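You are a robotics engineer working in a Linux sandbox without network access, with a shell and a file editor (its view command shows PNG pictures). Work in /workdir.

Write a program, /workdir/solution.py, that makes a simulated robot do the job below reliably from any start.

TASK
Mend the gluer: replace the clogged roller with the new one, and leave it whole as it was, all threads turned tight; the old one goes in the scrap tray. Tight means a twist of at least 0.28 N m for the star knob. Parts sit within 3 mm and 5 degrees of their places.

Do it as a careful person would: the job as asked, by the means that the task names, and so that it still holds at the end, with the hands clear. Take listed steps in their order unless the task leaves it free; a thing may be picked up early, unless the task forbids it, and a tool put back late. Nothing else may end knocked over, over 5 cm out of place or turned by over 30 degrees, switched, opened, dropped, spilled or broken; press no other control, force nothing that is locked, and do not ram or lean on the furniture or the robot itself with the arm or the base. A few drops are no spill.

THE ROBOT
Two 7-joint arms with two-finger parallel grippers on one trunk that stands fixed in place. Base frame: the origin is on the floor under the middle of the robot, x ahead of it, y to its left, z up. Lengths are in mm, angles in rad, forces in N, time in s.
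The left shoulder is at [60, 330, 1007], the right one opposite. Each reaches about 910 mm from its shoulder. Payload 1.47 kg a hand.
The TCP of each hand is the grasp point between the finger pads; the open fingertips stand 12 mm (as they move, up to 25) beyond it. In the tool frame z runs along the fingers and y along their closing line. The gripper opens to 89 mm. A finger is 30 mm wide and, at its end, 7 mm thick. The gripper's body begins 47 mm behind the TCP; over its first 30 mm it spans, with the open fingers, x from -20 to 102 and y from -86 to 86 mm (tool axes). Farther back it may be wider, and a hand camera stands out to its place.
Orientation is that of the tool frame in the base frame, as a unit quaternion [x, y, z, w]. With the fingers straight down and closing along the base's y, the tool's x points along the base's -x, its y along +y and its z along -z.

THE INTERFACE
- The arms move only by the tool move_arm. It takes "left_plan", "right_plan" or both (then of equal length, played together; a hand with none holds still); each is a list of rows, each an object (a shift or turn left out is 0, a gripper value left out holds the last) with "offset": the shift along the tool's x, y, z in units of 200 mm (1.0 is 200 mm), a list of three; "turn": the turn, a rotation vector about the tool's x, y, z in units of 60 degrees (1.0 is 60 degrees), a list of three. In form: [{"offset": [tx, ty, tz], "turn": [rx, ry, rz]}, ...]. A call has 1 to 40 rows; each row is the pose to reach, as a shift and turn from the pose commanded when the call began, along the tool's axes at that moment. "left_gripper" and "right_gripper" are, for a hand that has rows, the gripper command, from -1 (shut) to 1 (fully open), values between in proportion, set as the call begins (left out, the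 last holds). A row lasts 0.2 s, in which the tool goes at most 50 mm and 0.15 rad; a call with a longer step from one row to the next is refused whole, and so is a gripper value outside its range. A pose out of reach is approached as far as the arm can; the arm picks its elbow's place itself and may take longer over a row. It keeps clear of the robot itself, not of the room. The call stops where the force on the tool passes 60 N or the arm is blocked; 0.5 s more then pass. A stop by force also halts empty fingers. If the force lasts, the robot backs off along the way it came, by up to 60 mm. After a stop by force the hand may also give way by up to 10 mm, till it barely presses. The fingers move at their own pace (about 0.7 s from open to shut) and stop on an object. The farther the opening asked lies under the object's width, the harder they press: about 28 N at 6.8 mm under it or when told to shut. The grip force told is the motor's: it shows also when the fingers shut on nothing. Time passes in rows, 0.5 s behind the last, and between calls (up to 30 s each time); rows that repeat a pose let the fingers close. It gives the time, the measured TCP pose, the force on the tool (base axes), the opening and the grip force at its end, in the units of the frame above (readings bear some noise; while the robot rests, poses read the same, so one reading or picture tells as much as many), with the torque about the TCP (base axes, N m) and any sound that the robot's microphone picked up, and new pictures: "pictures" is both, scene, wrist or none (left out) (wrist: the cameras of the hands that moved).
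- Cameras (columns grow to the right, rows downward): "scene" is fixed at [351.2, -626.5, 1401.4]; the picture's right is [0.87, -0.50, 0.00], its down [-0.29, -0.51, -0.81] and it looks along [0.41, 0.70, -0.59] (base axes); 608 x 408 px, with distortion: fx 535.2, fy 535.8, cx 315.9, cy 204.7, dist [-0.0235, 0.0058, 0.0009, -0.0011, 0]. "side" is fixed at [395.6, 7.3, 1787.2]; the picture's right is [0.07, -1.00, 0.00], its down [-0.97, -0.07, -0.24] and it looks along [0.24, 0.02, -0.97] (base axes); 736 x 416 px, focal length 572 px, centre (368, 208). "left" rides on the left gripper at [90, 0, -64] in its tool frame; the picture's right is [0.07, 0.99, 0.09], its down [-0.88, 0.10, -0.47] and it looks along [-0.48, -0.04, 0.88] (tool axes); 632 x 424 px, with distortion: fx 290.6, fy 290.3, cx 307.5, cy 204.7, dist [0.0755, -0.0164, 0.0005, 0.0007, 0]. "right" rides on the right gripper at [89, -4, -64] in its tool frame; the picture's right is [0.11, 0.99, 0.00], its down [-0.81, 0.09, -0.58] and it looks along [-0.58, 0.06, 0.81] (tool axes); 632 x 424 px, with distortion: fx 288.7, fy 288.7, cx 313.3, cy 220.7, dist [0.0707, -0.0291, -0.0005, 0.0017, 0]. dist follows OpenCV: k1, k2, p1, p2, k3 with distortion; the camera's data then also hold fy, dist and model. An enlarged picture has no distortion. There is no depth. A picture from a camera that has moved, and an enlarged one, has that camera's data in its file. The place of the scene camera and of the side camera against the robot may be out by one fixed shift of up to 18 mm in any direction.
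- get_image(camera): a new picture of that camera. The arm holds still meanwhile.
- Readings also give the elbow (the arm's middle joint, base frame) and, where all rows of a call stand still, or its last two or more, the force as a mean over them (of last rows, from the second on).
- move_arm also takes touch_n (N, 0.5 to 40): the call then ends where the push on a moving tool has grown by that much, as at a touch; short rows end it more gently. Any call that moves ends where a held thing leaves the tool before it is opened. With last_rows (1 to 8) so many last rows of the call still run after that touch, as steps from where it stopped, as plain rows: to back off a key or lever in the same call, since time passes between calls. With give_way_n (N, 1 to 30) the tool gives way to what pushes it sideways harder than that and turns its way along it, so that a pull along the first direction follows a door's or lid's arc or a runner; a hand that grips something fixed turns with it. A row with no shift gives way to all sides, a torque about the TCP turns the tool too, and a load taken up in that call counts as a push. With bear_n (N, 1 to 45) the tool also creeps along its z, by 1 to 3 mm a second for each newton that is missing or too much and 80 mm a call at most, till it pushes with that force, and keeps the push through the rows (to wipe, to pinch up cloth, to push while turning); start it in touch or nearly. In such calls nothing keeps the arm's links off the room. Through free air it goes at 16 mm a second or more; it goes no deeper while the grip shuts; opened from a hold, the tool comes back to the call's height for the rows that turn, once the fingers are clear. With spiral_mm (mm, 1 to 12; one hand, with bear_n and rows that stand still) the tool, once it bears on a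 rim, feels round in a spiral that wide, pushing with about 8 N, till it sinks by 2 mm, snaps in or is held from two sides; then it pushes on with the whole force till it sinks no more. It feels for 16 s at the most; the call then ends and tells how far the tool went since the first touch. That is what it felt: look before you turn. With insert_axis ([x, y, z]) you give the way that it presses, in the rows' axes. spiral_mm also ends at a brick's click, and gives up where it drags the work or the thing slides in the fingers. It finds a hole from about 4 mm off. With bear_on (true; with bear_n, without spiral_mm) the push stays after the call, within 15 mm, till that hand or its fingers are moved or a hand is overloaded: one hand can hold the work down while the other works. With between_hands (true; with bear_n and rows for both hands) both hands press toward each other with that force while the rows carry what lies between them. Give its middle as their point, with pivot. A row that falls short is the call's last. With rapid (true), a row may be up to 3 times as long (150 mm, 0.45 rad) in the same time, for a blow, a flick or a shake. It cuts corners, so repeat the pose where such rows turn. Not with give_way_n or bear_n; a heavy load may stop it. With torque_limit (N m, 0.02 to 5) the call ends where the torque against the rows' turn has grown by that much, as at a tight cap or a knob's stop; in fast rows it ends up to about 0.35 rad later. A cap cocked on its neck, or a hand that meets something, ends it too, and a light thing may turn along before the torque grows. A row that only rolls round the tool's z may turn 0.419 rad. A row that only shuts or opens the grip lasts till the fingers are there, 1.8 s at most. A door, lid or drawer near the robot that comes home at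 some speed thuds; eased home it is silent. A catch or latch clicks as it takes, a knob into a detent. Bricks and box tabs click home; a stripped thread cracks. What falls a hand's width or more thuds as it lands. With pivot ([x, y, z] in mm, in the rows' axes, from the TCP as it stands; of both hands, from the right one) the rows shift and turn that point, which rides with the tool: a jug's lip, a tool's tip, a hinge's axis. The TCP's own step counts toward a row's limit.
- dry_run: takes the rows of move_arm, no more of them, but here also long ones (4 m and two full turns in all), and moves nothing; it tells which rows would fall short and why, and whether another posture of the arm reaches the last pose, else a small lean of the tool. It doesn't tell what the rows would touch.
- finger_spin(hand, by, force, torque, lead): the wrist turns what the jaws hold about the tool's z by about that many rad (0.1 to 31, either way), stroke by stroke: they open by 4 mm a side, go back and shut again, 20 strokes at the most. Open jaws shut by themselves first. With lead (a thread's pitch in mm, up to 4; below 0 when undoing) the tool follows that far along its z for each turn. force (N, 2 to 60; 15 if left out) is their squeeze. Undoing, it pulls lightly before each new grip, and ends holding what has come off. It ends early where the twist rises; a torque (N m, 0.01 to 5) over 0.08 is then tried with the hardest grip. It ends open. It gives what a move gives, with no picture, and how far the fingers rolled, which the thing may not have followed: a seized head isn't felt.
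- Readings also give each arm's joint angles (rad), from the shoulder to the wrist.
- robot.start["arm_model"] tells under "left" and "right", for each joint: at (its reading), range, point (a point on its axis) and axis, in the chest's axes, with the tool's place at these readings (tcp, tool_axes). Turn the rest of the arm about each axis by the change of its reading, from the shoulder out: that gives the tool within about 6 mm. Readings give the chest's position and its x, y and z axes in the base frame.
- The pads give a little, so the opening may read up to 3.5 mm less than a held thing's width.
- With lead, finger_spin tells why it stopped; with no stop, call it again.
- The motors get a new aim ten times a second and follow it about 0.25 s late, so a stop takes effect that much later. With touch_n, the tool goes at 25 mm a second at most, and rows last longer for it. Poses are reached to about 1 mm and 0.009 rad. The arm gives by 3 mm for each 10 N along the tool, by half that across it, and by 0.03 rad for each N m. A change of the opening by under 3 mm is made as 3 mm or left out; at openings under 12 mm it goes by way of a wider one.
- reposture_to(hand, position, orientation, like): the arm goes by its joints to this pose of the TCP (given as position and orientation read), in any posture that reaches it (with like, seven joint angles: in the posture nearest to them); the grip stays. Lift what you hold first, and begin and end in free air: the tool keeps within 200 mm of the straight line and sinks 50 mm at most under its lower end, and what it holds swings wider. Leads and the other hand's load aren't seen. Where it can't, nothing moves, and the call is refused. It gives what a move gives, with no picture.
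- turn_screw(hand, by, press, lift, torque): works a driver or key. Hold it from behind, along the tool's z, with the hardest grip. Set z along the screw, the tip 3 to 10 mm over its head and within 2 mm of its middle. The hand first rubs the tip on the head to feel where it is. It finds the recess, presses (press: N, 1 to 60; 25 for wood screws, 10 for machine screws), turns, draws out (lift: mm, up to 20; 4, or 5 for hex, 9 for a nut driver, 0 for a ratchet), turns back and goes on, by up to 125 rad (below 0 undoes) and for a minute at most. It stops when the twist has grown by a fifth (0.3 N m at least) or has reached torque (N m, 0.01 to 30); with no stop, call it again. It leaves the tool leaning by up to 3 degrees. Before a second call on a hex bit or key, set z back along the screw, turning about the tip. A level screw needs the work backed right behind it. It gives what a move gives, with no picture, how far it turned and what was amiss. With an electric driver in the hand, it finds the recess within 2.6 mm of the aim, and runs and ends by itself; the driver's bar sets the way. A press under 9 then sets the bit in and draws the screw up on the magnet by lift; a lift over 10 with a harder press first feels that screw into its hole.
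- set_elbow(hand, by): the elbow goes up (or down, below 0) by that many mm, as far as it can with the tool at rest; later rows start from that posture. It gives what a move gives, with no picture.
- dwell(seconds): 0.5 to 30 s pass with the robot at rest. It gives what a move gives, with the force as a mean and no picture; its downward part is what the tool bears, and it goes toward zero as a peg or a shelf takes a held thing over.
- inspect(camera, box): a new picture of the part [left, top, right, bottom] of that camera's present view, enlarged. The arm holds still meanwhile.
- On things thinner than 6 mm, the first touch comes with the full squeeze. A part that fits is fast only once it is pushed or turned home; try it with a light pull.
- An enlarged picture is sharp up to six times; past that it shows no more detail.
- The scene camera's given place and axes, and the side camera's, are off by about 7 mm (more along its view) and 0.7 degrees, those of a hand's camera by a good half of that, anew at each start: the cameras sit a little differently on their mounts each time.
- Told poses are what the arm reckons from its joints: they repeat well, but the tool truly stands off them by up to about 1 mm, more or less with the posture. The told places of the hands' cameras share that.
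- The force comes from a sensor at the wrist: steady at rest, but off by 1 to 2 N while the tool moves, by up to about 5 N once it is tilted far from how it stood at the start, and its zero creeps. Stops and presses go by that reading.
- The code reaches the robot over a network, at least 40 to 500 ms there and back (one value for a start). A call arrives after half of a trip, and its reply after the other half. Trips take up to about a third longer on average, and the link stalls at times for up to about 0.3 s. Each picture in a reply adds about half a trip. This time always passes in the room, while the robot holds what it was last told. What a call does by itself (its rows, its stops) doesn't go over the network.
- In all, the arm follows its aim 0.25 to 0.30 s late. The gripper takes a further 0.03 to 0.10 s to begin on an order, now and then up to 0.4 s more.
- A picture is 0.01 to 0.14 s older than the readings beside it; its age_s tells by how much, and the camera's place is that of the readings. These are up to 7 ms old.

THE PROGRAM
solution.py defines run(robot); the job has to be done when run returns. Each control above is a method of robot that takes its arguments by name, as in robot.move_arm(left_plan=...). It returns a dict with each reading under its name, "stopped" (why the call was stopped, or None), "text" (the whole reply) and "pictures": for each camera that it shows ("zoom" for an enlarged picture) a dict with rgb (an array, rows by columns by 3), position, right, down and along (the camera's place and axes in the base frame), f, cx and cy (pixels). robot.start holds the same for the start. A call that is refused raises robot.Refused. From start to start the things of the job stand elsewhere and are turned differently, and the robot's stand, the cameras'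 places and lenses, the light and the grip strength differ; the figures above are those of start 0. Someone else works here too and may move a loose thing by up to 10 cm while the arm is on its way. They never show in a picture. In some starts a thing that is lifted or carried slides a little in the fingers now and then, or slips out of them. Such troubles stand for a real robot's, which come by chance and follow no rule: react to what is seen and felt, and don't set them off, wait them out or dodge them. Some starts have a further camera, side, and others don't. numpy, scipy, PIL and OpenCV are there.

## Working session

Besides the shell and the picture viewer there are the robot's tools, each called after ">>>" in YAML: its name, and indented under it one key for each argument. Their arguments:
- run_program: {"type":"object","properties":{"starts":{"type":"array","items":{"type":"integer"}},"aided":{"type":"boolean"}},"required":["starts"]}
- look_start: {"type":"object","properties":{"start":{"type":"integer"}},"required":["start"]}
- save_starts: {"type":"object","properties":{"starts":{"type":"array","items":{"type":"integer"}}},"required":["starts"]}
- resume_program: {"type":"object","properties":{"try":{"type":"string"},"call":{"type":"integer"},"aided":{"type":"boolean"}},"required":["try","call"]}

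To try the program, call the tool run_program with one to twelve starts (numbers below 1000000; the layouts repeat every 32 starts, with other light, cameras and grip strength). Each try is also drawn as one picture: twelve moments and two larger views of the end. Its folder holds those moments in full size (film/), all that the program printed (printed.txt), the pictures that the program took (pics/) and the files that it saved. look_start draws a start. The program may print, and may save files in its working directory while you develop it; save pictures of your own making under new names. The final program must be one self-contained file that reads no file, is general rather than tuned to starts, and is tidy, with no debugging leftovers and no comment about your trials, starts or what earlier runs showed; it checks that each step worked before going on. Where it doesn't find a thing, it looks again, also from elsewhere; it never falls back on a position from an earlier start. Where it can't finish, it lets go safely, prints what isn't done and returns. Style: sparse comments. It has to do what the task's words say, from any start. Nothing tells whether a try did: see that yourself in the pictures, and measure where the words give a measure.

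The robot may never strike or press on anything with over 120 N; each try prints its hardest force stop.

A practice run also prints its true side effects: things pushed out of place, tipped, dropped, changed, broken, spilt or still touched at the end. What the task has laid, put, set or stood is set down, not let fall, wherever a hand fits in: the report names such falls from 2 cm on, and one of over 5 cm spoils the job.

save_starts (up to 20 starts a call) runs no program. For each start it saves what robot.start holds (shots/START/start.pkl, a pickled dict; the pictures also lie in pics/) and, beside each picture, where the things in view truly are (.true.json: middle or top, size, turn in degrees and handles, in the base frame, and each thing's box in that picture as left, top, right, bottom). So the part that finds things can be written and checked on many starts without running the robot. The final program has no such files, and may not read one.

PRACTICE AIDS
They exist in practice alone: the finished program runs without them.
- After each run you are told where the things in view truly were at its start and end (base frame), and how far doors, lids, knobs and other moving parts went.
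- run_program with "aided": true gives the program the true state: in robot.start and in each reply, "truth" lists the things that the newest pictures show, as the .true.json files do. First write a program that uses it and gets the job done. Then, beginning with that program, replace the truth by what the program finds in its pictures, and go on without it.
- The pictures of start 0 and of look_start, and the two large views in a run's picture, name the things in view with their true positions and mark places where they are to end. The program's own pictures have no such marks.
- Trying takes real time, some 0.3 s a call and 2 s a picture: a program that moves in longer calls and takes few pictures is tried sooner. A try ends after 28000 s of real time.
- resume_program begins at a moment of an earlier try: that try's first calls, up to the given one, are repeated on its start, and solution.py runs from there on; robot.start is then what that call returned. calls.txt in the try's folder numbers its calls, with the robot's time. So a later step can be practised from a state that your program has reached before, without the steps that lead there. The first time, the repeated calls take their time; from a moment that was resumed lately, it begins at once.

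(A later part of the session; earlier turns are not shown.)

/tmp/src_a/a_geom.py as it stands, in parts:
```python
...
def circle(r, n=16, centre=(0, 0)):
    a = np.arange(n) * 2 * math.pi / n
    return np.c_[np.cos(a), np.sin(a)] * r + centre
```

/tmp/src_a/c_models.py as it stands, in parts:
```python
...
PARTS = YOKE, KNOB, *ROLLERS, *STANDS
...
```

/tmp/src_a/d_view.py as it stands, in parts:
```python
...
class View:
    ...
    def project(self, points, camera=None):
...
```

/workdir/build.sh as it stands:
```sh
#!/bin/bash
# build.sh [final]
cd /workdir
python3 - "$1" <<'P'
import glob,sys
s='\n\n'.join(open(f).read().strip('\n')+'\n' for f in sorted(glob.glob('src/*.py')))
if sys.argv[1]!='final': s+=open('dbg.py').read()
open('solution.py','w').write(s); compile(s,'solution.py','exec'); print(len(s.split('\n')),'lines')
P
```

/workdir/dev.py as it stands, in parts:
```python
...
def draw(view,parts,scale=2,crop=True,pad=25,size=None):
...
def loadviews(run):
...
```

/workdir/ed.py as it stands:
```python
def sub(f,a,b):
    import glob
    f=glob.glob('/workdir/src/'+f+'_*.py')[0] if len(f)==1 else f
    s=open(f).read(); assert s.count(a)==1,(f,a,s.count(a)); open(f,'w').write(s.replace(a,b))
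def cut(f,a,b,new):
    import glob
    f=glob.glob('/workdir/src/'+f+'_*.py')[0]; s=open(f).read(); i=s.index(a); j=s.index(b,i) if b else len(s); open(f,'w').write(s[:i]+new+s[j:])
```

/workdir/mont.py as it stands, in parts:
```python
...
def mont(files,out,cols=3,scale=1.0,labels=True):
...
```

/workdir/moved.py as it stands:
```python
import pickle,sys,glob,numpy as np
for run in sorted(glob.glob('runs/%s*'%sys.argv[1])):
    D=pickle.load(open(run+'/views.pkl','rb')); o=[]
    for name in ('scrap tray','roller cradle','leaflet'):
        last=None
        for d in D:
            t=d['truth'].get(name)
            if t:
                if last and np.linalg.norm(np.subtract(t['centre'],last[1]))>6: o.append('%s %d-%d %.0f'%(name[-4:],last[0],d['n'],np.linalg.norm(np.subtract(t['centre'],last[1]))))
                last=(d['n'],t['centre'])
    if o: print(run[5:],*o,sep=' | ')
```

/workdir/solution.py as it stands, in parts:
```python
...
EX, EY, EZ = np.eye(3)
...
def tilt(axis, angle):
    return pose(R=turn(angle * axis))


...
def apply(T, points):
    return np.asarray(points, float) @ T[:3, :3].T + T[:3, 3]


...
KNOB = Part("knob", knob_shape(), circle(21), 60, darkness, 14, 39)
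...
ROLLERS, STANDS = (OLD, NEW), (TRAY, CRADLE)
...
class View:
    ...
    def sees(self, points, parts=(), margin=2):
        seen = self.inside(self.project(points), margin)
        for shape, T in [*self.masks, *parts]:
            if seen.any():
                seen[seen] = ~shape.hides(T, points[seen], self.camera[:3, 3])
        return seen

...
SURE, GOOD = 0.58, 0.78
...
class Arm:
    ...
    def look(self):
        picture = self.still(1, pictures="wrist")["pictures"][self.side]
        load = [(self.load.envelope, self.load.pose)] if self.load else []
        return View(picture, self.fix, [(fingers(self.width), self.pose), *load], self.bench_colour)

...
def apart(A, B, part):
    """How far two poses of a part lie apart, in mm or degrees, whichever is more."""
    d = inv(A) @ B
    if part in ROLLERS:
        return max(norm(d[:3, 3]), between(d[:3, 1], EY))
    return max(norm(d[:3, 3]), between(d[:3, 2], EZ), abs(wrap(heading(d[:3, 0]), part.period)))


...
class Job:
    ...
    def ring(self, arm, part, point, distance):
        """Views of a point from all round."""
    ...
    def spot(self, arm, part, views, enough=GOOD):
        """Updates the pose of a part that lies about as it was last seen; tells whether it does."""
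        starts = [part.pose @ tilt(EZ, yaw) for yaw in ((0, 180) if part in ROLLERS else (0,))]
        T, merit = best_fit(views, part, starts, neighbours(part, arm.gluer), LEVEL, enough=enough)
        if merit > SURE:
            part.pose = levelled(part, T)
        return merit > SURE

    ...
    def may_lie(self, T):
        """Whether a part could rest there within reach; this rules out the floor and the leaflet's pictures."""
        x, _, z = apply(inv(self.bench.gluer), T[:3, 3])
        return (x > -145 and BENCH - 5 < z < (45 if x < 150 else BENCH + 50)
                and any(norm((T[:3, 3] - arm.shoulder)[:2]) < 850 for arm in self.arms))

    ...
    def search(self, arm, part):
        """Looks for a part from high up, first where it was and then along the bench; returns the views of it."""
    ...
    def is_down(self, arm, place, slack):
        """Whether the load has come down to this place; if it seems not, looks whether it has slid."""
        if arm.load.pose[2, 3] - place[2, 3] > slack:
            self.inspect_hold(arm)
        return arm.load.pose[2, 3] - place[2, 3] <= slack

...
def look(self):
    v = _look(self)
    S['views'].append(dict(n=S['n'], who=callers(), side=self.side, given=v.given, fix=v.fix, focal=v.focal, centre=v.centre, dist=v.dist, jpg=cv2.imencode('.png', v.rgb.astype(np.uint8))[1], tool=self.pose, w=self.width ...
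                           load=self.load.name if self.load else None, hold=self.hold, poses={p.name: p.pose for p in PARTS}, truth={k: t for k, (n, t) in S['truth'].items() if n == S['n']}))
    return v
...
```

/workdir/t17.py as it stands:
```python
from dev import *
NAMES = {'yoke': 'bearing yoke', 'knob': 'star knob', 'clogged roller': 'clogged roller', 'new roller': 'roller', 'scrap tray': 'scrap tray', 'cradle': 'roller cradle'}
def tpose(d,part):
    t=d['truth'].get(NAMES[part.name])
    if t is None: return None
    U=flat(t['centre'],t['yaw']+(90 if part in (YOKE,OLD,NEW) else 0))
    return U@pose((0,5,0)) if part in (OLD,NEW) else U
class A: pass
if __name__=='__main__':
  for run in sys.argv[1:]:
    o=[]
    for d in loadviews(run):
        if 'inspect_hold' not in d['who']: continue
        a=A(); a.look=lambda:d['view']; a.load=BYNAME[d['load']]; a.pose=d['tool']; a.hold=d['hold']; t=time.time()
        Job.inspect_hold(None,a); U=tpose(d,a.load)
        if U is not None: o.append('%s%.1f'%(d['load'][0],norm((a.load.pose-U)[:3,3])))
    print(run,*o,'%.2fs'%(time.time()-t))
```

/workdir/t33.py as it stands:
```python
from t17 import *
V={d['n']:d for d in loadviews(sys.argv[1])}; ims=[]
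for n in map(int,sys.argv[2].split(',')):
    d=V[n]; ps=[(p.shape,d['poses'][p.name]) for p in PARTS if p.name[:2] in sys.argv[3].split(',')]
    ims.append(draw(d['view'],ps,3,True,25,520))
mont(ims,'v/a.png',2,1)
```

```bash
cd /workdir && cp -r src src_032 && cat > p.py <<'P'
from ed import sub, cut
sub('g', '''        starts = [part.pose @ tilt(EZ, yaw) for yaw in ((0, 180) if part in ROLLERS else (0,))]
''', '''        starts, ends = [part.pose], apply(part.pose, [-80 * EY, 80 * EY]) + 15 * EZ
        if part in ROLLERS and any(view.sees(ends).all() for view in views):
            starts.append(part.pose @ tilt(EZ, 180))
''')
sub('g', '''        return self.spot(arm, part, [arm.look()]) and apart(part.pose, seat, part) < 3
''', '''        if not self.spot(arm, part, [arm.look()]) or apart(part.pose, seat, part) >= 3:
            self.search(arm, part)
        return apart(part.pose, seat, part) < 3
''')
P
python3 p.py; ./build.sh && cat inj.py >> solution.py
```

```text
1725 lines
```

>>> run_program:
  starts: [65,66,67,68,69,70,71,72,73,74,75,86]
  aided: true

```text
start 65: the program ran to its end; ended at 1038 s after 396 calls; force stops 0; side effects: none; picture: runs/033_start65/film.png
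truly, at the start (base frame, mm): roller middle [620.0, -176.0, 772.0], turned -57.0 degrees; bearing yoke middle [632.0, 93.0, 822.0], turned -91.0 degrees; star knob middle [674.0, 93.0, 844.0], turned -91.0 degrees; clogged roller middle [611.0, 88.0, 806.0], turned -91.0 degrees; cem scrap top [698.0, 393.0, 744.0], turned -99.0 degrees; roller cradle middle [621.0, -175.0, 758.0], turned -58.0 degrees
truly, at the end (base frame, mm): roller middle [612.0, 88.0, 806.0], turned -91.0 degrees; bearing yoke middle [632.0, 92.0, 822.0], turned -91.0 degrees; star knob middle [674.0, 93.0, 844.0], turned 142.0 degrees; clogged roller middle [697.0, 388.0, 765.0], turned -99.0 degrees; cem scrap top [698.0, 393.0, 744.0], turned -99.0 degrees; scrap tray middle [698.0, 393.0, 758.0], turned -99.0 degrees; roller cradle middle [621.0, -175.0, 758.0], turned -58.0 degrees
The yoke slipped out of the fingers.
The yoke slipped out of the fingers.
The knob is tight at 0.47 N m.
The gluer is mended.

start 66: the program ran to its end; ended at 1212 s after 483 calls; force stops 0; side effects: none; picture: runs/033_start66/film.png
truly, at the start (base frame, mm): roller middle [702.0, -299.0, 769.0], turned -137.0 degrees; bearing yoke middle [655.0, 69.0, 823.0], turned -88.0 degrees; star knob middle [697.0, 71.0, 845.0], turned -88.0 degrees; clogged roller middle [635.0, 64.0, 807.0], turned -88.0 degrees; cem scrap top [662.0, 371.0, 745.0], turned -94.0 degrees; scrap tray middle [662.0, 371.0, 759.0], turned -94.0 degrees
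truly, at the end (base frame, mm): roller middle [634.0, 65.0, 807.0], turned -88.0 degrees; bearing yoke middle [656.0, 70.0, 823.0], turned -88.0 degrees; star knob middle [697.0, 71.0, 845.0], turned -94.0 degrees; clogged roller middle [661.0, 368.0, 765.0], turned -94.0 degrees; cem scrap top [662.0, 371.0, 745.0], turned -94.0 degrees; scrap tray middle [662.0, 371.0, 759.0], turned -94.0 degrees; roller cradle middle [709.0, -293.0, 759.0], turned -35.0 degrees
The yoke slipped out of the fingers.
The clogged roller slipped out of the fingers.
The new roller slipped out of the fingers.
The yoke slipped out of the fingers.
The knob slipped out of the fingers.
The knob is tight at 0.44 N m.
The gluer is mended.

start 67: the program ran to its end; ended at 1055 s after 386 calls; force stops 0; side effects: none; picture: runs/033_start67/film.png
truly, at the start (base frame, mm): roller middle [744.0, -255.0, 768.0], turned -138.0 degrees; bearing yoke middle [652.0, -1.0, 818.0], turned -86.0 degrees; star knob middle [694.0, 2.0, 841.0], turned -175.0 degrees; clogged roller middle [631.0, -7.0, 802.0], turned -86.0 degrees; cem scrap top [635.0, 266.0, 740.0], turned -121.0 degrees
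truly, at the end (base frame, mm): roller middle [631.0, -6.0, 802.0], turned -87.0 degrees; bearing yoke middle [652.0, -1.0, 818.0], turned -86.0 degrees; star knob middle [694.0, 2.0, 840.0], turned 79.0 degrees; clogged roller middle [631.0, 261.0, 761.0], turned -121.0 degrees; cem scrap top [635.0, 266.0, 740.0], turned -121.0 degrees; scrap tray middle [635.0, 266.0, 753.0], turned -121.0 degrees; roller cradle middle [757.0, -291.0, 754.0], turned -144.0 degrees
The new roller slipped out of the fingers.
The yoke slipped out of the fingers.
The knob is tight at 0.43 N m.
The gluer is mended.

start 68: the program ran to its end; ended at 1027 s after 290 calls; force stops 0; side effects: none; picture: runs/033_start68/film.png
truly, at the start (base frame, mm): roller middle [742.0, -137.0, 768.0], turned -60.0 degrees; bearing yoke middle [620.0, 174.0, 818.0], turned -84.0 degrees; star knob middle [662.0, 179.0, 840.0], turned -84.0 degrees; clogged roller middle [600.0, 167.0, 802.0], turned -84.0 degrees; cem scrap top [600.0, 486.0, 740.0], turned -91.0 degrees; scrap tray middle [600.0, 486.0, 754.0], turned -91.0 degrees
truly, at the end (base frame, mm): roller middle [742.0, -137.0, 768.0], turned -60.0 degrees; bearing yoke middle [620.0, 174.0, 818.0], turned -84.0 degrees; star knob middle [870.0, -212.0, 756.0], turned 26.0 degrees; clogged roller middle [600.0, 167.0, 802.0], turned -84.0 degrees; cem scrap top [600.0, 486.0, 740.0], turned -91.0 degrees; scrap tray middle [600.0, 486.0, 754.0], turned -91.0 degrees
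The knob slipped out of the fingers.
Stopped: the knob is out of reach. Not done: take the knob off, take the yoke off, scrap the clogged roller, fit the new roller, put the yoke back, turn the knob tight, check the gluer.

start 69: the program ran to its end; ended at 1442 s after 481 calls; force stops 0; side effects: none; picture: runs/033_start69/film.png
truly, at the start (base frame, mm): roller middle [760.0, -207.0, 771.0], turned 48.0 degrees; bearing yoke middle [647.0, 83.0, 825.0], turned -87.0 degrees; star knob middle [689.0, 86.0, 847.0], turned 11.0 degrees; clogged roller middle [627.0, 77.0, 809.0], turned -87.0 degrees; cem scrap top [741.0, 303.0, 747.0], turned -62.0 degrees
truly, at the end (base frame, mm): roller middle [627.0, 77.0, 809.0], turned -87.0 degrees; bearing yoke middle [648.0, 83.0, 825.0], turned -87.0 degrees; star knob middle [689.0, 86.0, 847.0], turned 133.0 degrees; clogged roller middle [743.0, 297.0, 768.0], turned -62.0 degrees; cem scrap top [741.0, 303.0, 747.0], turned -62.0 degrees; scrap tray middle [741.0, 303.0, 760.0], turned -62.0 degrees
The knob slipped out of the fingers.
The yoke slipped out of the fingers.
The knob slipped out of the fingers.
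The knob is tight at 0.45 N m.
The gluer is mended.

start 70: the program ran to its end; ended at 960 s after 353 calls; force stops 0; side effects: none; picture: runs/033_start70/film.png
truly, at the start (base frame, mm): roller middle [627.0, -195.0, 768.0], turned -170.0 degrees; bearing yoke middle [645.0, 143.0, 821.0], turned -87.0 degrees; star knob middle [687.0, 145.0, 845.0], turned 77.0 degrees; clogged roller middle [624.0, 137.0, 805.0], turned -87.0 degrees; cem scrap top [664.0, 374.0, 743.0], turned -69.0 degrees; roller cradle middle [649.0, -198.0, 757.0], turned -104.0 degrees
truly, at the end (base frame, mm): roller middle [625.0, 136.0, 805.0], turned -87.0 degrees; bearing yoke middle [646.0, 142.0, 821.0], turned -87.0 degrees; star knob middle [687.0, 145.0, 843.0], turned -93.0 degrees; clogged roller middle [666.0, 369.0, 764.0], turned -70.0 degrees; cem scrap top [664.0, 374.0, 743.0], turned -69.0 degrees; scrap tray middle [664.0, 374.0, 757.0], turned -69.0 degrees; roller cradle middle [649.0, -198.0, 757.0], turned -104.0 degrees
The clogged roller slipped out of the fingers.
The knob is tight at 0.43 N m.
The gluer is mended.

start 71: the program ran to its end; ended at 859 s after 340 calls; force stops 0; side effects: none; picture: runs/033_start71/film.png
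truly, at the start (base frame, mm): roller middle [582.0, -174.0, 769.0], turned 154.0 degrees; bearing yoke middle [638.0, 108.0, 823.0], turned -93.0 degrees; star knob middle [680.0, 106.0, 846.0], turned -138.0 degrees; clogged roller middle [617.0, 104.0, 807.0], turned -93.0 degrees; cem scrap top [667.0, 398.0, 745.0], turned -85.0 degrees; roller cradle middle [587.0, -183.0, 759.0], turned -61.0 degrees
truly, at the end (base frame, mm): roller middle [618.0, 106.0, 806.0], turned -93.0 degrees; bearing yoke middle [638.0, 108.0, 823.0], turned -93.0 degrees; star knob middle [680.0, 106.0, 845.0], turned -37.0 degrees; clogged roller middle [666.0, 393.0, 766.0], turned -85.0 degrees; cem scrap top [667.0, 398.0, 745.0], turned -85.0 degrees; scrap tray middle [667.0, 398.0, 758.0], turned -85.0 degrees; roller cradle middle [587.0, -183.0, 759.0], turned -61.0 degrees
The knob is tight at 0.46 N m.
The gluer is mended.

start 72: the program ran to its end; ended at 1416 s after 463 calls; force stops 0; side effects: none; picture: runs/033_start72/film.png
truly, at the start (base frame, mm): roller middle [699.0, -88.0, 759.0], turned -47.0 degrees; bearing yoke middle [605.0, 138.0, 813.0], turned -87.0 degrees; star knob middle [647.0, 140.0, 836.0], turned -11.0 degrees; clogged roller middle [585.0, 132.0, 797.0], turned -87.0 degrees; cem scrap top [669.0, 358.0, 735.0], turned -102.0 degrees
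truly, at the end (base frame, mm): roller middle [585.0, 132.0, 797.0], turned -87.0 degrees; bearing yoke middle [606.0, 137.0, 813.0], turned -87.0 degrees; star knob middle [647.0, 140.0, 835.0], turned -153.0 degrees; clogged roller middle [670.0, 364.0, 755.0], turned 78.0 degrees; cem scrap top [669.0, 359.0, 735.0], turned -102.0 degrees; scrap tray middle [669.0, 359.0, 748.0], turned -102.0 degrees
The clogged roller slipped out of the fingers.
The knob slipped out of the fingers.
The knob is tight at 0.45 N m.
The gluer is mended.

start 73: the program ran to its end; ended at 769 s after 340 calls; force stops 0; side effects: none; picture: runs/033_start73/film.png
truly, at the start (base frame, mm): roller middle [659.0, -281.0, 763.0], turned -147.0 degrees; bearing yoke middle [627.0, -23.0, 817.0], turned -95.0 degrees; star knob middle [668.0, -27.0, 840.0], turned -125.0 degrees; clogged roller middle [605.0, -26.0, 801.0], turned -95.0 degrees; cem scrap top [683.0, 249.0, 739.0], turned -128.0 degrees; roller cradle middle [641.0, -286.0, 753.0], turned -82.0 degrees
truly, at the end (base frame, mm): roller middle [556.0, -501.0, 755.0], turned -149.0 degrees; bearing yoke middle [717.0, -421.0, 743.0], turned -134.0 degrees; star knob middle [567.0, -410.0, 749.0], turned -45.0 degrees; clogged roller middle [678.0, 247.0, 760.0], turned -129.0 degrees; cem scrap top [680.0, 253.0, 739.0], turned -129.0 degrees; roller cradle middle [630.0, -285.0, 753.0], turned -78.0 degrees; scrap tray middle [680.0, 253.0, 752.0], turned -129.0 degrees
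The yoke slipped out of the fingers.
The clogged roller slipped out of the fingers.
Stopped: the new roller does not go into its seat. Not done: fit the new roller, put the yoke back, turn the knob tight, check the gluer.

start 74: the program ran to its end; ended at 964 s after 392 calls; force stops 0; side effects: none; picture: runs/033_start74/film.png
truly, at the start (base frame, mm): roller middle [768.0, -181.0, 775.0], turned 9.0 degrees; bearing yoke middle [637.0, 92.0, 829.0], turned -88.0 degrees; star knob middle [679.0, 93.0, 852.0], turned 142.0 degrees; clogged roller middle [617.0, 86.0, 813.0], turned -88.0 degrees; cem scrap top [603.0, 342.0, 751.0], turned -100.0 degrees; scrap tray middle [603.0, 342.0, 765.0], turned -100.0 degrees
truly, at the end (base frame, mm): roller middle [617.0, 87.0, 813.0], turned -88.0 degrees; bearing yoke middle [638.0, 92.0, 829.0], turned -88.0 degrees; star knob middle [679.0, 93.0, 851.0], turned -156.0 degrees; clogged roller middle [602.0, 336.0, 772.0], turned -100.0 degrees; cem scrap top [603.0, 342.0, 751.0], turned -100.0 degrees; scrap tray middle [603.0, 342.0, 765.0], turned -100.0 degrees
The knob slipped out of the fingers.
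The clogged roller slipped out of the fingers.
The knob is tight at 0.50 N m.
The gluer is mended.

start 75: the program ran to its end; ended at 1168 s after 471 calls; force stops 0; side effects: none; picture: runs/033_start75/film.png
truly, at the start (base frame, mm): roller middle [663.0, -267.0, 764.0], turned 160.0 degrees; bearing yoke middle [637.0, 63.0, 818.0], turned -90.0 degrees; star knob middle [679.0, 63.0, 840.0], turned -90.0 degrees; clogged roller middle [616.0, 58.0, 802.0], turned -90.0 degrees; cem scrap top [647.0, 279.0, 740.0], turned -88.0 degrees; scrap tray middle [647.0, 279.0, 754.0], turned -88.0 degrees; roller cradle middle [667.0, -282.0, 754.0], turned -108.0 degrees
truly, at the end (base frame, mm): roller middle [616.0, 59.0, 802.0], turned -90.0 degrees; bearing yoke middle [637.0, 63.0, 818.0], turned -90.0 degrees; star knob middle [679.0, 63.0, 840.0], turned 140.0 degrees; clogged roller middle [650.0, 301.0, 761.0], turned -96.0 degrees; cem scrap top [650.0, 306.0, 740.0], turned -96.0 degrees; scrap tray middle [650.0, 306.0, 754.0], turned -96.0 degrees; roller cradle middle [665.0, -286.0, 754.0], turned -108.0 degrees
The knob slipped out of the fingers.
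The yoke slipped out of the fingers.
The clogged roller slipped out of the fingers.
The clogged roller slipped out of the fingers.
The yoke slipped out of the fingers.
The knob is tight at 0.44 N m.
The gluer is mended.

start 86: the program ran to its end; ended at 1282 s after 455 calls; force stops 0; side effects: none; picture: runs/033_start86/film.png
truly, at the start (base frame, mm): roller middle [588.0, -465.0, 758.0], turned 23.0 degrees; bearing yoke middle [642.0, -83.0, 812.0], turned -95.0 degrees; star knob middle [684.0, -86.0, 834.0], turned -95.0 degrees; clogged roller middle [621.0, -86.0, 796.0], turned -95.0 degrees; cem scrap top [663.0, 174.0, 734.0], turned -76.0 degrees; roller cradle middle [593.0, -446.0, 748.0], turned -83.0 degrees; scrap tray middle [663.0, 174.0, 748.0], turned -76.0 degrees
truly, at the end (base frame, mm): roller middle [621.0, -87.0, 796.0], turned -95.0 degrees; bearing yoke middle [643.0, -82.0, 812.0], turned -95.0 degrees; star knob middle [684.0, -86.0, 834.0], turned -112.0 degrees; clogged roller middle [665.0, 168.0, 754.0], turned -75.0 degrees; cem scrap top [663.0, 174.0, 734.0], turned -76.0 degrees; roller cradle middle [593.0, -446.0, 748.0], turned -83.0 degrees; scrap tray middle [663.0, 174.0, 748.0], turned -76.0 degrees
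The yoke slipped out of the fingers.
The knob slipped out of the fingers.
The knob is tight at 0.49 N m.
The gluer is mended.
```

```bash
cd /workdir && X='turn_knob|follow|spot .* True' W=150 ./E 033_start68 knob_off; echo; X='turn_knob|follow' W=150 ./E 033_start73 fit_new
```

```text
 ===== knob_off after call 52
  place yoke [3.3, 523, -74]), (41.968998))
144  insp knob hold [0.1 -0.2 17] yaw 45 tilt 0.9 ERR [0.5 -0. -0.9] -0.2 (tilt 0) [0.79]
144  place knob [121, 133, -68]), (30.0))
145  INJECT drop knob [57 26 51]
157  search knob yaw 61 tilt 65 ERR [25 656 -8.4] -24 (tilt 90) G [303 237 -70] [0.99]
157  grasp knob [-19, 5.2, -22]), 'rel 110 lean 44 aside 0 clash 253 strain 106')
161  spot knob False yaw 61 tilt 65 ERR [25 656 -8.4] -24 (tilt 90) [0.19]
287  search knob yaw 25 tilt 89 ERR [1. 1.1 -0.5] -0.2 (tilt 90) G [207 -411 -62] [0.37]
287  grasp knob None
287  pick knob False [0.37]
287  grasp knob None
287  pick knob False []
287  grasp knob None
287  pick knob False []
290 calls 290 pictures 89 sim 1027 real 1278

 ===== fit_new_roller after call 222
  grasp new [0., 0., 12]), 'rel 0 lean 0 aside 0 clash 0 strain 2')
226  spot new False yaw -58 tilt 0.1 ERR [32 -12 2.5] -15 (tilt 15) [0.08]
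235  search new yaw -43 tilt 0.0 ERR [1.2 1.7 1.9] -0.6 (tilt 15) G [33 -240 -53] [0.64, 0.83] cpu 14.8
235  grasp new [-0., -10, 12]), 'rel 0 lean 0 aside 0 clash 3 strain 0')
239  spot new True yaw -43 tilt 0.6 ERR [0.5 0.6 0.8] -0.5 (tilt 15) [0.86]
243  pick new True [0.08]
245  insp new hold [-9.6 -0.1 11] yaw -7.1 tilt 1.7 ERR [0.4 -0. 2.8] -1.1 (tilt 15) [0.76]
248  insp new hold [-9.8 -0.4 10] yaw -6.3 tilt 0.2 ERR [1.1 -0.2 3.3] -1.3 (tilt 16) [0.62]
251  insp new hold [-9.9 -0.4 10] yaw -6.4 tilt 0.5 ERR [0.6 -0.2 2.1] -1.4 (tilt 15) [0.74]
257  insp new hold [-9.7 -0.2 10] yaw -6.6 tilt 0.4 ERR [0.7 -0.1 2.8] -0.6 (tilt 15) [0.75]
260  insp new hold [-9.6 -0.1 10] yaw -6.4 tilt 0.6 ERR [0.5 -0.4 2.4] -1.4 (tilt 16) [0.73]
263  insp new hold [-10 -0.1 10] yaw -6.8 tilt 0.8 ERR [0.9 -0.4 2.8] -0.8 (tilt 15) [0.61]
266  insp new hold [-9.7 -0.3 10] yaw -6.4 tilt 0.8 ERR [0.3 -0.4 2.9] -1.4 (tilt 15) [0.73]
270  insp new hold [-9.6 -0.3 10] yaw -6.4 tilt 0.3 ERR [0.3 -0.2 2.7] -1.4 (tilt 15) [0.76]
273  insp new hold [-9.8 -0.1 10] yaw -6.5 tilt 0.5 ERR [1.1 -0.7 2.8] -1.5 (tilt 15) [0.73]
279  insp new hold [-9.5 -0.4 10] yaw -6.4 tilt 0.3 ERR [1.2 -0.2 3.5] -1.4 (tilt 15) [0.71]
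282  insp new hold [-9.9 -0.4 11] yaw -6.5 tilt 1.5 ERR [1. 0.1 1.6] -1.5 (tilt 16) [0.76]
285  insp new hold [-9.8 -0.1 10] yaw -6.4 tilt 1.1 ERR [0.5 -0.2 2.6] -1.4 (tilt 16) [0.63]
288  insp new hold [-9.8 0.2 11] yaw -6.2 tilt 2.8 ERR [0. 0.4 1.9] -1.2 (tilt 16) [0.76]
292  insp new hold [-10 -0.1 11] yaw -6.7 tilt 3.0 ERR [0.4 0.1 3.] -0.7 (tilt 15) [0.69]
295  insp new hold [-9.8 -0.3 10] yaw -6.4 tilt 1.1 ERR [0.4 0.4 2.2] -1.4 (tilt 16) [0.74]
300  insp new hold [-10 -0.2 10] yaw -6.2 tilt 0.6 ERR [0.6 -0.1 3.2] -1.2 (tilt 15) [0.57]
303  insp new hold [-9.7 -0.2 11] yaw -6.0 tilt 2.4 ERR [0.1 0.1 1.8] -1.0 (tilt 15) [0.71]
307  insp new hold [-9.9 -0.5 10] yaw -6.4 tilt 2.1 ERR [0.6 -0.6 2.6] -1.4 (tilt 15) [0.76]
310  insp new hold [-10 -0.3 11] yaw -6.6 tilt 1.6 ERR [0.8 -0. 1.6] -0.6 (tilt 15) [0.69]
315  insp new hold [-9.6 -0.4 10] yaw -6.5 tilt 1.3 ERR [0.9 -0.8 3.] -1.5 (tilt 15) [0.71]
318  insp new hold [-10 -0.4 11] yaw -6.7 tilt 1.4 ERR [0.4 0.6 1.8] -0.7 (tilt 15) [0.7]
321  insp new hold [-9.5 -0.1 10] yaw -6.2 tilt 1.5 ERR [0.2 -0.3 3.2] -1.2 (tilt 15) [0.68]
324  insp new hold [-9.6 -0.3 10] yaw -6.8 tilt 1.3 ERR [0.3 -0.4 2.] -0.8 (tilt 15) [0.78]
327  insp new hold [-9.9 -0.5 10] yaw -6.7 tilt 1.5 ERR [1.3 -0.3 2.] -0.7 (tilt 15) [0.74]
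328  place new [-12, -481, -61]), (32.9535))
331  insp new hold [-10 -0.1 13] yaw -59 tilt 2.5 ERR [0.7 -0.5 1.2] -0.9 (tilt 16) [0.73]
340 calls 340 pictures 78 sim 768 real 839
```

```bash
cd /workdir && ./L 033_start73 fit_new | awk '$1>=240 && $1<=258' | cut -c1-130; grep -a calibrate runs/033_start73/log.txt | grep '>>' | cut -c1-200; python3 t33.py 033_start73 245,248,251,331 ne
```

```text
240 610.9 r travel<pick<fetch [27.8 -249.2 -3.] r319 l0 s496 w 56.8 f [0.6 0.1 0.2] tq -0.01 0.08 -0.02
241 614.8 r lower<pick<fetch [27.3 -250.1 -41.7] r319 l0 s492 w 56.8 f [1. 0.2 -0.6] tq -0.03 0.14 0.00
242 615.7 r look<pick<fetch [27.4 -250.1 -41.5] r319 l0 s492 w 56.8 f [1. 0.2 -0.5] tq -0.03 0.15 0.00
243 617.5 r shut<close_on<pick [26.9 -250.1 -41.7] r319 l0 s491 w 40.8 f [1. 0.1 -0.4] tq -0.01 0.14 -0.01
244 622.7 r carry<insert<put_back [-21.1 -10.6 26.1] r305 l0 s551 w 40.8 f [0.6 0.5 -2.] tq -0.08 0.08 -0.01
245 623.6 r look<inspect_hold<insert [-21.2 -10.7 26.] r305 l0 s551 w 40.8 f [0.6 0.4 -2.] tq -0.08 0.09 -0.01
246 624.6 r settle<insert<put_back [-20.8 -9.6 25.4] r305 l2 s558 w 40.8 f [0.6 0.2 -1.9] tq -0.03 0.09 -0.01
247 629.3 r lower<insert<put_back [-21. -9.6 -1.3] r305 l2 s555 w 40.8 f [0.7 -0.1 -1.6] tq -0.01 0.11 0.00 TOUCH
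248 630.2 r look<inspect_hold<is_down [-20.7 -9.7 -1.2] r305 l2 s556 w 40.8 f [0.8 0. -1.5] tq -0.02 0.10 0.00
249 631.7 r rise<insert<put_back [-21.6 -9.3 25.1] r305 l2 s558 w 40.8 f [0.8 0.4 -1.9] tq -0.08 0.12 -0.01
250 632.6 r carry<insert<put_back [-21.6 -8. 24.3] r305 l2 s556 w 40.8 f [0.3 0.2 -1.9] tq -0.04 0.03 0.00
251 633.5 r look<inspect_hold<insert [-21.6 -7.9 24.2] r305 l2 s556 w 40.8 f [0.4 0.2 -2.] tq -0.04 0.04 0.00
252 634.6 r settle<insert<put_back [-20.8 -8.4 24.9] r305 l2 s559 w 40.8 f [0.4 0.3 -2.2] tq -0.07 0.07 0.01
253 635.5 r settle<insert<put_back [-21.1 -7.8 26.1] r305 l2 s560 w 40.5 f [1. 0.2 -1.8] tq -0.05 0.15 -0.01
254 636.4 r settle<insert<put_back [-21.3 -7.5 24.8] r305 l2 s560 w 40.5 f [1. 0.2 -1.9] tq -0.04 0.14 -0.01
255 637.3 r settle<insert<put_back [-21.8 -8.5 24.9] r305 l2 s556 w 40.5 f [0.7 0.3 -1.8] tq -0.05 0.10 0.00
256 640.6 r lower<insert<put_back [-21.1 -8.9 9.6] r305 l2 s554 w 40.5 f [0.7 -0.6 -1.7] tq 0.00 0.07 -0.02 TOUCH
257 641.5 r look<inspect_hold<is_down [-21.2 -8.5 9.7] r305 l2 s555 w 40.5 f [1.1 -0.7 -1.4] tq 0.05 0.05 -0.09
258 642.8 r rise<insert<put_back [-21.6 -8.2 24.6] r305 l2 s557 w 40.5 f [0.8 0. -2.1] tq -0.01 0.11 -0.02
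      >> calibrate  G [626.1 -22.4 817.3] -4.2 fix [-1.5  0.8  3.7] [ 0.1  0.7 -1.2] [0.46, 0.84, 0.84] cpu 0.8
      >> calibrate  G [627.  -22.3 818. ] -6.4 fix [ 2.5 -6.2  2.8] [-0.2 -0.4  1.1] [0.37, 0.91, 0.86] cpu 0.8
```

View /workdir/v/a.png

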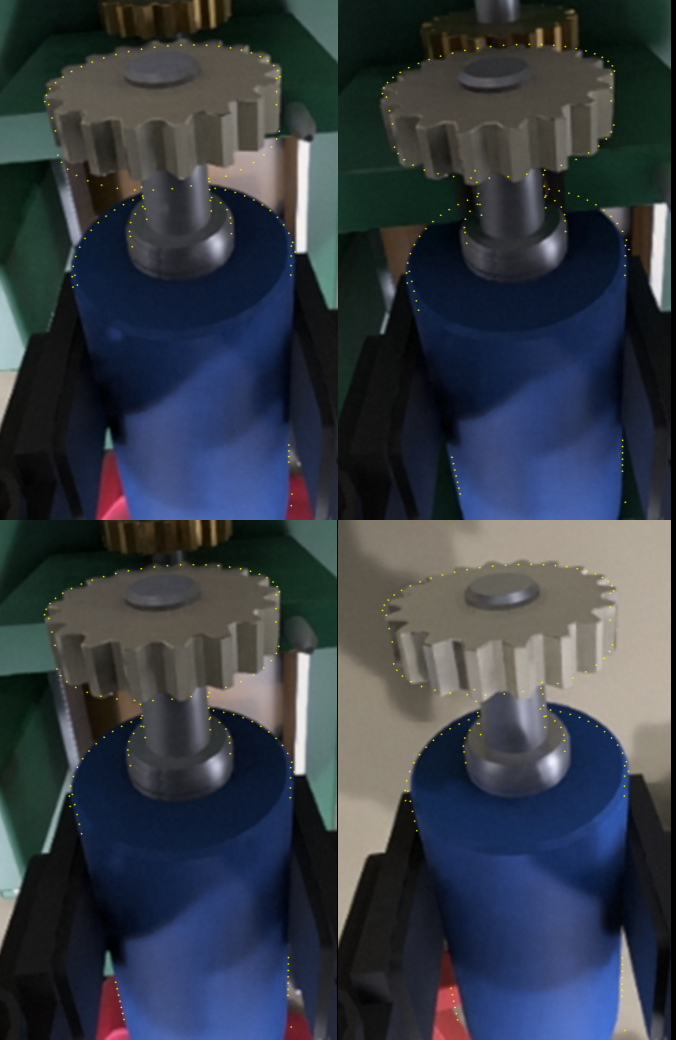

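```bash
cd /workdir && ./L 033_start68 knob_off | awk '$1>=146 && $1<=162' | cut -c1-100; cat > t34.py <<'P'
from t17 import *
V=loadviews(sys.argv[1]); a,b=map(int,sys.argv[2:4]); part=[p for p in PARTS if p.name[:2]==sys.argv[4]][0]
T=next(d for d in V if d['n']>b)['poses'][part.name]; ims=[]
for d in V:
    if a<=d['n']<=b:
        im=draw(d['view'],[(part.shape,T)],1,False); cv2.circle(im,tuple(d['view'].project(T[:3,3]).astype(int)),25,(0,0,255)); cv2.putText(im,'%d %s'%(d['n'],d['view'].sees(T[None,:3,3])),(3,14),0,.5,(0,255,255)); ims.append(im)
mont(ims,'v/a.png',2 if len(ims)<5 else 3,.7)
P
python3 t34.py 033_start68 146 157 kn
```

```text
146 392.9 l carry<park<knob_off [80.9 67. 59.3] r248 l0 s572 w 47.2 f [0.3 -0.1 -0.1] tq 0.01 0.04 0
147 394.9 l carry<park<knob_off [80.9 66.5 59.6] r248 l0 s572 w 0.0 f [0.1 -0.3 0.] tq 0.05 0.02 0.0
148 396.4 l shut<shed<knob_off [80.9 66.5 59.6] r248 l0 s572 w 0.0 f [0.1 -0.2 -0.] tq 0.03 0.03 0.0
149 397.4 l shed<knob_off [80.9 66.8 84.5] r248 l0 s578 w 0.0 f [0. -0.1 0.] tq 0.03 0.01 -0.01
150 399.9 l travel<ring<search [50.9 66.3 138.2] r310 l0 s569 w 88.8 f [0.1 -0.4 -0.1] tq 0.07 0.02 
151 400.9 l look<ring<search [51.2 66.3 138.2] r310 l0 s569 w 88.8 f [0.3 -0.4 -0.1] tq 0.05 0.04 0.
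152 404.3 l travel<ring<search [50.7 66.4 138.9] r225 l0 s569 w 88.8 f [0.4 -0.4 -0.2] tq 0.07 0.05 
153 405.3 l look<ring<search [50.8 66.9 138.8] r225 l0 s569 w 88.8 f [0.4 -0.3 0.] tq 0.06 0.05 0.00
154 408.8 l travel<ring<search [50.1 66.4 138.] r135 l0 s567 w 88.8 f [0.6 -0.2 0.1] tq 0.04 0.09 0.
155 409.7 l look<ring<search [50.2 66.6 138.] r135 l0 s567 w 88.8 f [0.5 -0.2 0.1] tq 0.07 0.09 0.00
156 413.1 l travel<ring<search [49.6 66.7 137.8] r50 l0 s567 w 88.8 f [0.1 -0.5 0.] tq 0.08 0.01 0.0
157 414.1 l look<ring<search [49.5 67.1 138.2] r50 l0 s567 w 88.8 f [0.1 -0.3 -0.1] tq 0.05 0.03 0.0
158 435.7 l travel<pick<fetch [225.4 190.5 94.4] r166 l34 s579 w 88.8 f [-0.1 -0.2 0.2] tq 0.02 0.00
159 437.9 l travel<pick<fetch [276.7 227.1 82.4] r201 l45 s599 w 88.8 f [-1.2 -0.1 0.6] tq -0.01 -0.
160 440.1 l travel<pick<fetch [277.1 226.4 -6.] r201 l44 s602 w 54.8 f [0. 0.1 0.1] tq -0.01 0.01 -0
161 441.0 l look<pick<fetch [276.9 226.8 -6.5] r201 l44 s602 w 54.8 f [-0.3 -0. 0.1] tq 0.00 -0.02 -
162 442.5 l travel<ring<search [275.8 226. 81.6] r201 l44 s599 w 54.8 f [0. 0.1 0.2] tq -0.03 0.02 -
```

View /workdir/v/a.png

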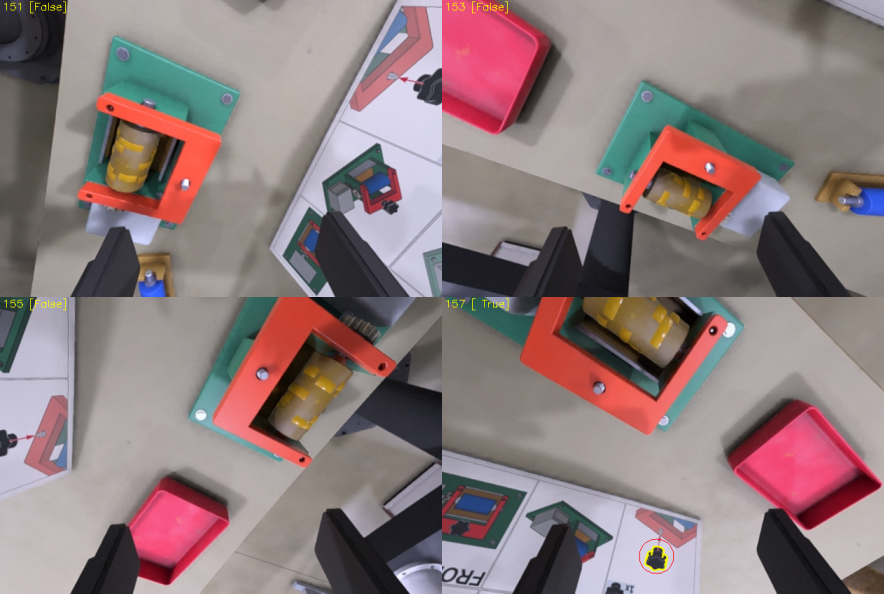

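```bash
cd /workdir && cat > p.py <<'P'
from ed import sub, cut
sub('g', '''            if merit < GOOD or part is KNOB:
                close = self.ring(arm, part, T[:3, 3], 110)
''', '''            close = views
            if merit < GOOD or part is KNOB or sightings(views, T) < 2:
                close = self.ring(arm, part, T[:3, 3], 110)
''')
sub('g', "            if merit > best[1] and self.may_lie(T):", "            if merit > best[1] and self.may_lie(T) and sightings(close, T) > 1:")
sub('e', '''def gluer_parts(G):''', '''def sightings(views, T):
    return sum(view.sees(T[None, :3, 3])[0] for view in views)


def gluer_parts(G):''')
sub('g', "self.is_down(arm, seat, 2.5)", "self.is_down(arm, seat, 5)")
P
python3 p.py; ./build.sh && cat inj.py >> solution.py; for s in 69 72; do echo == $s; X='turn_knob|follow|spot .* True|=====|insp|pick .* True|calibrate|grasp (yoke|old|new)|place (yoke|new)' W=130 ./E 033_start$s knob_off; done; python3 moved.py 033
```

```text
1730 lines
== 69
142  place knob [-28, 180, -68]), (30.0))
143  INJECT drop knob [-8.2 127 23]
144 442 l carry<park<knob_off [-17 150 7.7] r209 l1 s495 w 47 f [-0.4 0.5 0.] tq -0.07 -0.05 0.01 heard: thud
163  search knob yaw -55 tilt 90 ERR [0.3 -0.3 -1.2] 0.2 (tilt 90) G [6.4 127 -62] [0.78, 0.88,
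163  grasp knob [-5., -14, 12]), 'rel 70 lean 20 aside -5 clash 0 strain 93')
170  place knob [-28, 180, -66]), (30.984499))
180 559 l travel<ring<search [-22 179 135] r302 l4 s504 w 88 f [-0.1 -0.1 0.] tq 0.01 0.02 0.01 left hand out of reach, 
181 565 l travel<ring<search [-85 177 172] r151 l2 s473 w 88 f [-0.4 0.3 -0.1] tq -0.04 -0.03 0.01 left hand out of reach
182 566 l travel<ring<search [-86 177 171] r150 l2 s472 w 88 f [-0.4 0.2 0.1] tq -0.02 -0.03 0.00 left hand out of reach
201  search knob yaw 30 tilt 0.5 ERR [-0.3 0.1 -0.9] 0.2 (tilt 0) G [-31 179 -68] [0.84, 0.96,
201  grasp knob [0., 0., 17]), 'rel 0 lean 0 aside 0 clash 0 strain 0')
209  place knob [-28, 180, -68]), (30.0))
257  search old yaw 28 tilt 0.9 ERR [-0.5 0.6 -0.7] 0.2 (tilt 2) G [105 212 -57] [0.
286  INJECT drop yoke [-10 354 -19]
298  search yoke yaw 40 tilt 0.4 ERR [-0.6 -0.7 -0.] 0.6 (tilt 0) G [-25 341 -73] [0.8, 0.91] c
317  grasp knob [-0., 0., 17]), 'rel 0 lean 0 aside 0 clash 0 strain -1')
327  INJECT drop knob [-5.6 120 23]
347  search knob yaw 7.5 tilt 0.7 ERR [-0.5 -0.4 -0.5] 0.5 (tilt 0) G [-5.9 118 -68] [0.84]
347  grasp knob [1.2, 2.1, 16]), 'rel 14 lean 15 aside 0 clash 4 strain 13')
481 calls 481 pictures 84 sim 1442 real 1387
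== 72
129  place knob [125, 387, -68]), (30.984499))
162  INJECT drop old [6.9 62 52]
182  search old yaw 166 tilt 22 ERR [0. 1.9 0.7] 0.2 (tilt 153) G [23 156 -35] [0
206  search old yaw 168 tilt 0.4 ERR [-0.3 0.9 -0.3] 0.7 (tilt 165) G [76 216 -57] [
242  grasp knob [0., -0., 17]), 'rel 0 lean 0 aside 0 clash 0 strain -2')
246  spot knob False yaw 15 tilt 0.2 ERR [41 -70 -3.5] -24 (tilt 55) [0.0]
263  search knob yaw -65 tilt 54 ERR [-0.6 1.6 -1.] 15 (tilt 55) G [88 461 -65] [0.88, 0.88
263  grasp knob [-0., 9.2, 18]), 'rel 40 lean 14 aside 0 clash 0 strain 17')
270  place knob [66, 402, -66]), (30.0))
271  INJECT drop knob [81 442 -23]
292  search knob yaw -28 tilt 179 ERR [-0.5 0.6 -0.2] 0.7 (tilt 180) G [57 540 -67] [0.82, 0
292  grasp knob [-6.1, 0., -31]), 'rel 145 lean 35 aside 0 clash 0 strain 51')
298  place knob [36, 448, -61]), (50.0))
323  search knob yaw -15 tilt 91 ERR [-0.3 0.6 -0.7] 0.7 (tilt 90) G [26 452 -62] [0.89, 0.84
323  grasp knob [-0., -14, 12]), 'rel 70 lean 21 aside 0 clash 0 strain 33')
330  place knob [21, 433, -66]), (55.0))
354  search knob yaw -15 tilt 0.6 ERR [0. 1.4 -0.5] 0.8 (tilt 0) G [19 431 -67] [0.84]
354  grasp knob [-0., 0., 17]), 'rel 0 lean 1 aside 0 clash 0 strain 0')
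463 calls 463 pictures 98 sim 1416 real 1410
033_start67 | adle 194-202 37
033_start68 | flet 157-161 54
033_start73 | adle 148-156 9 | flet 148-156 8
033_start75 | tray 184-192 28
```

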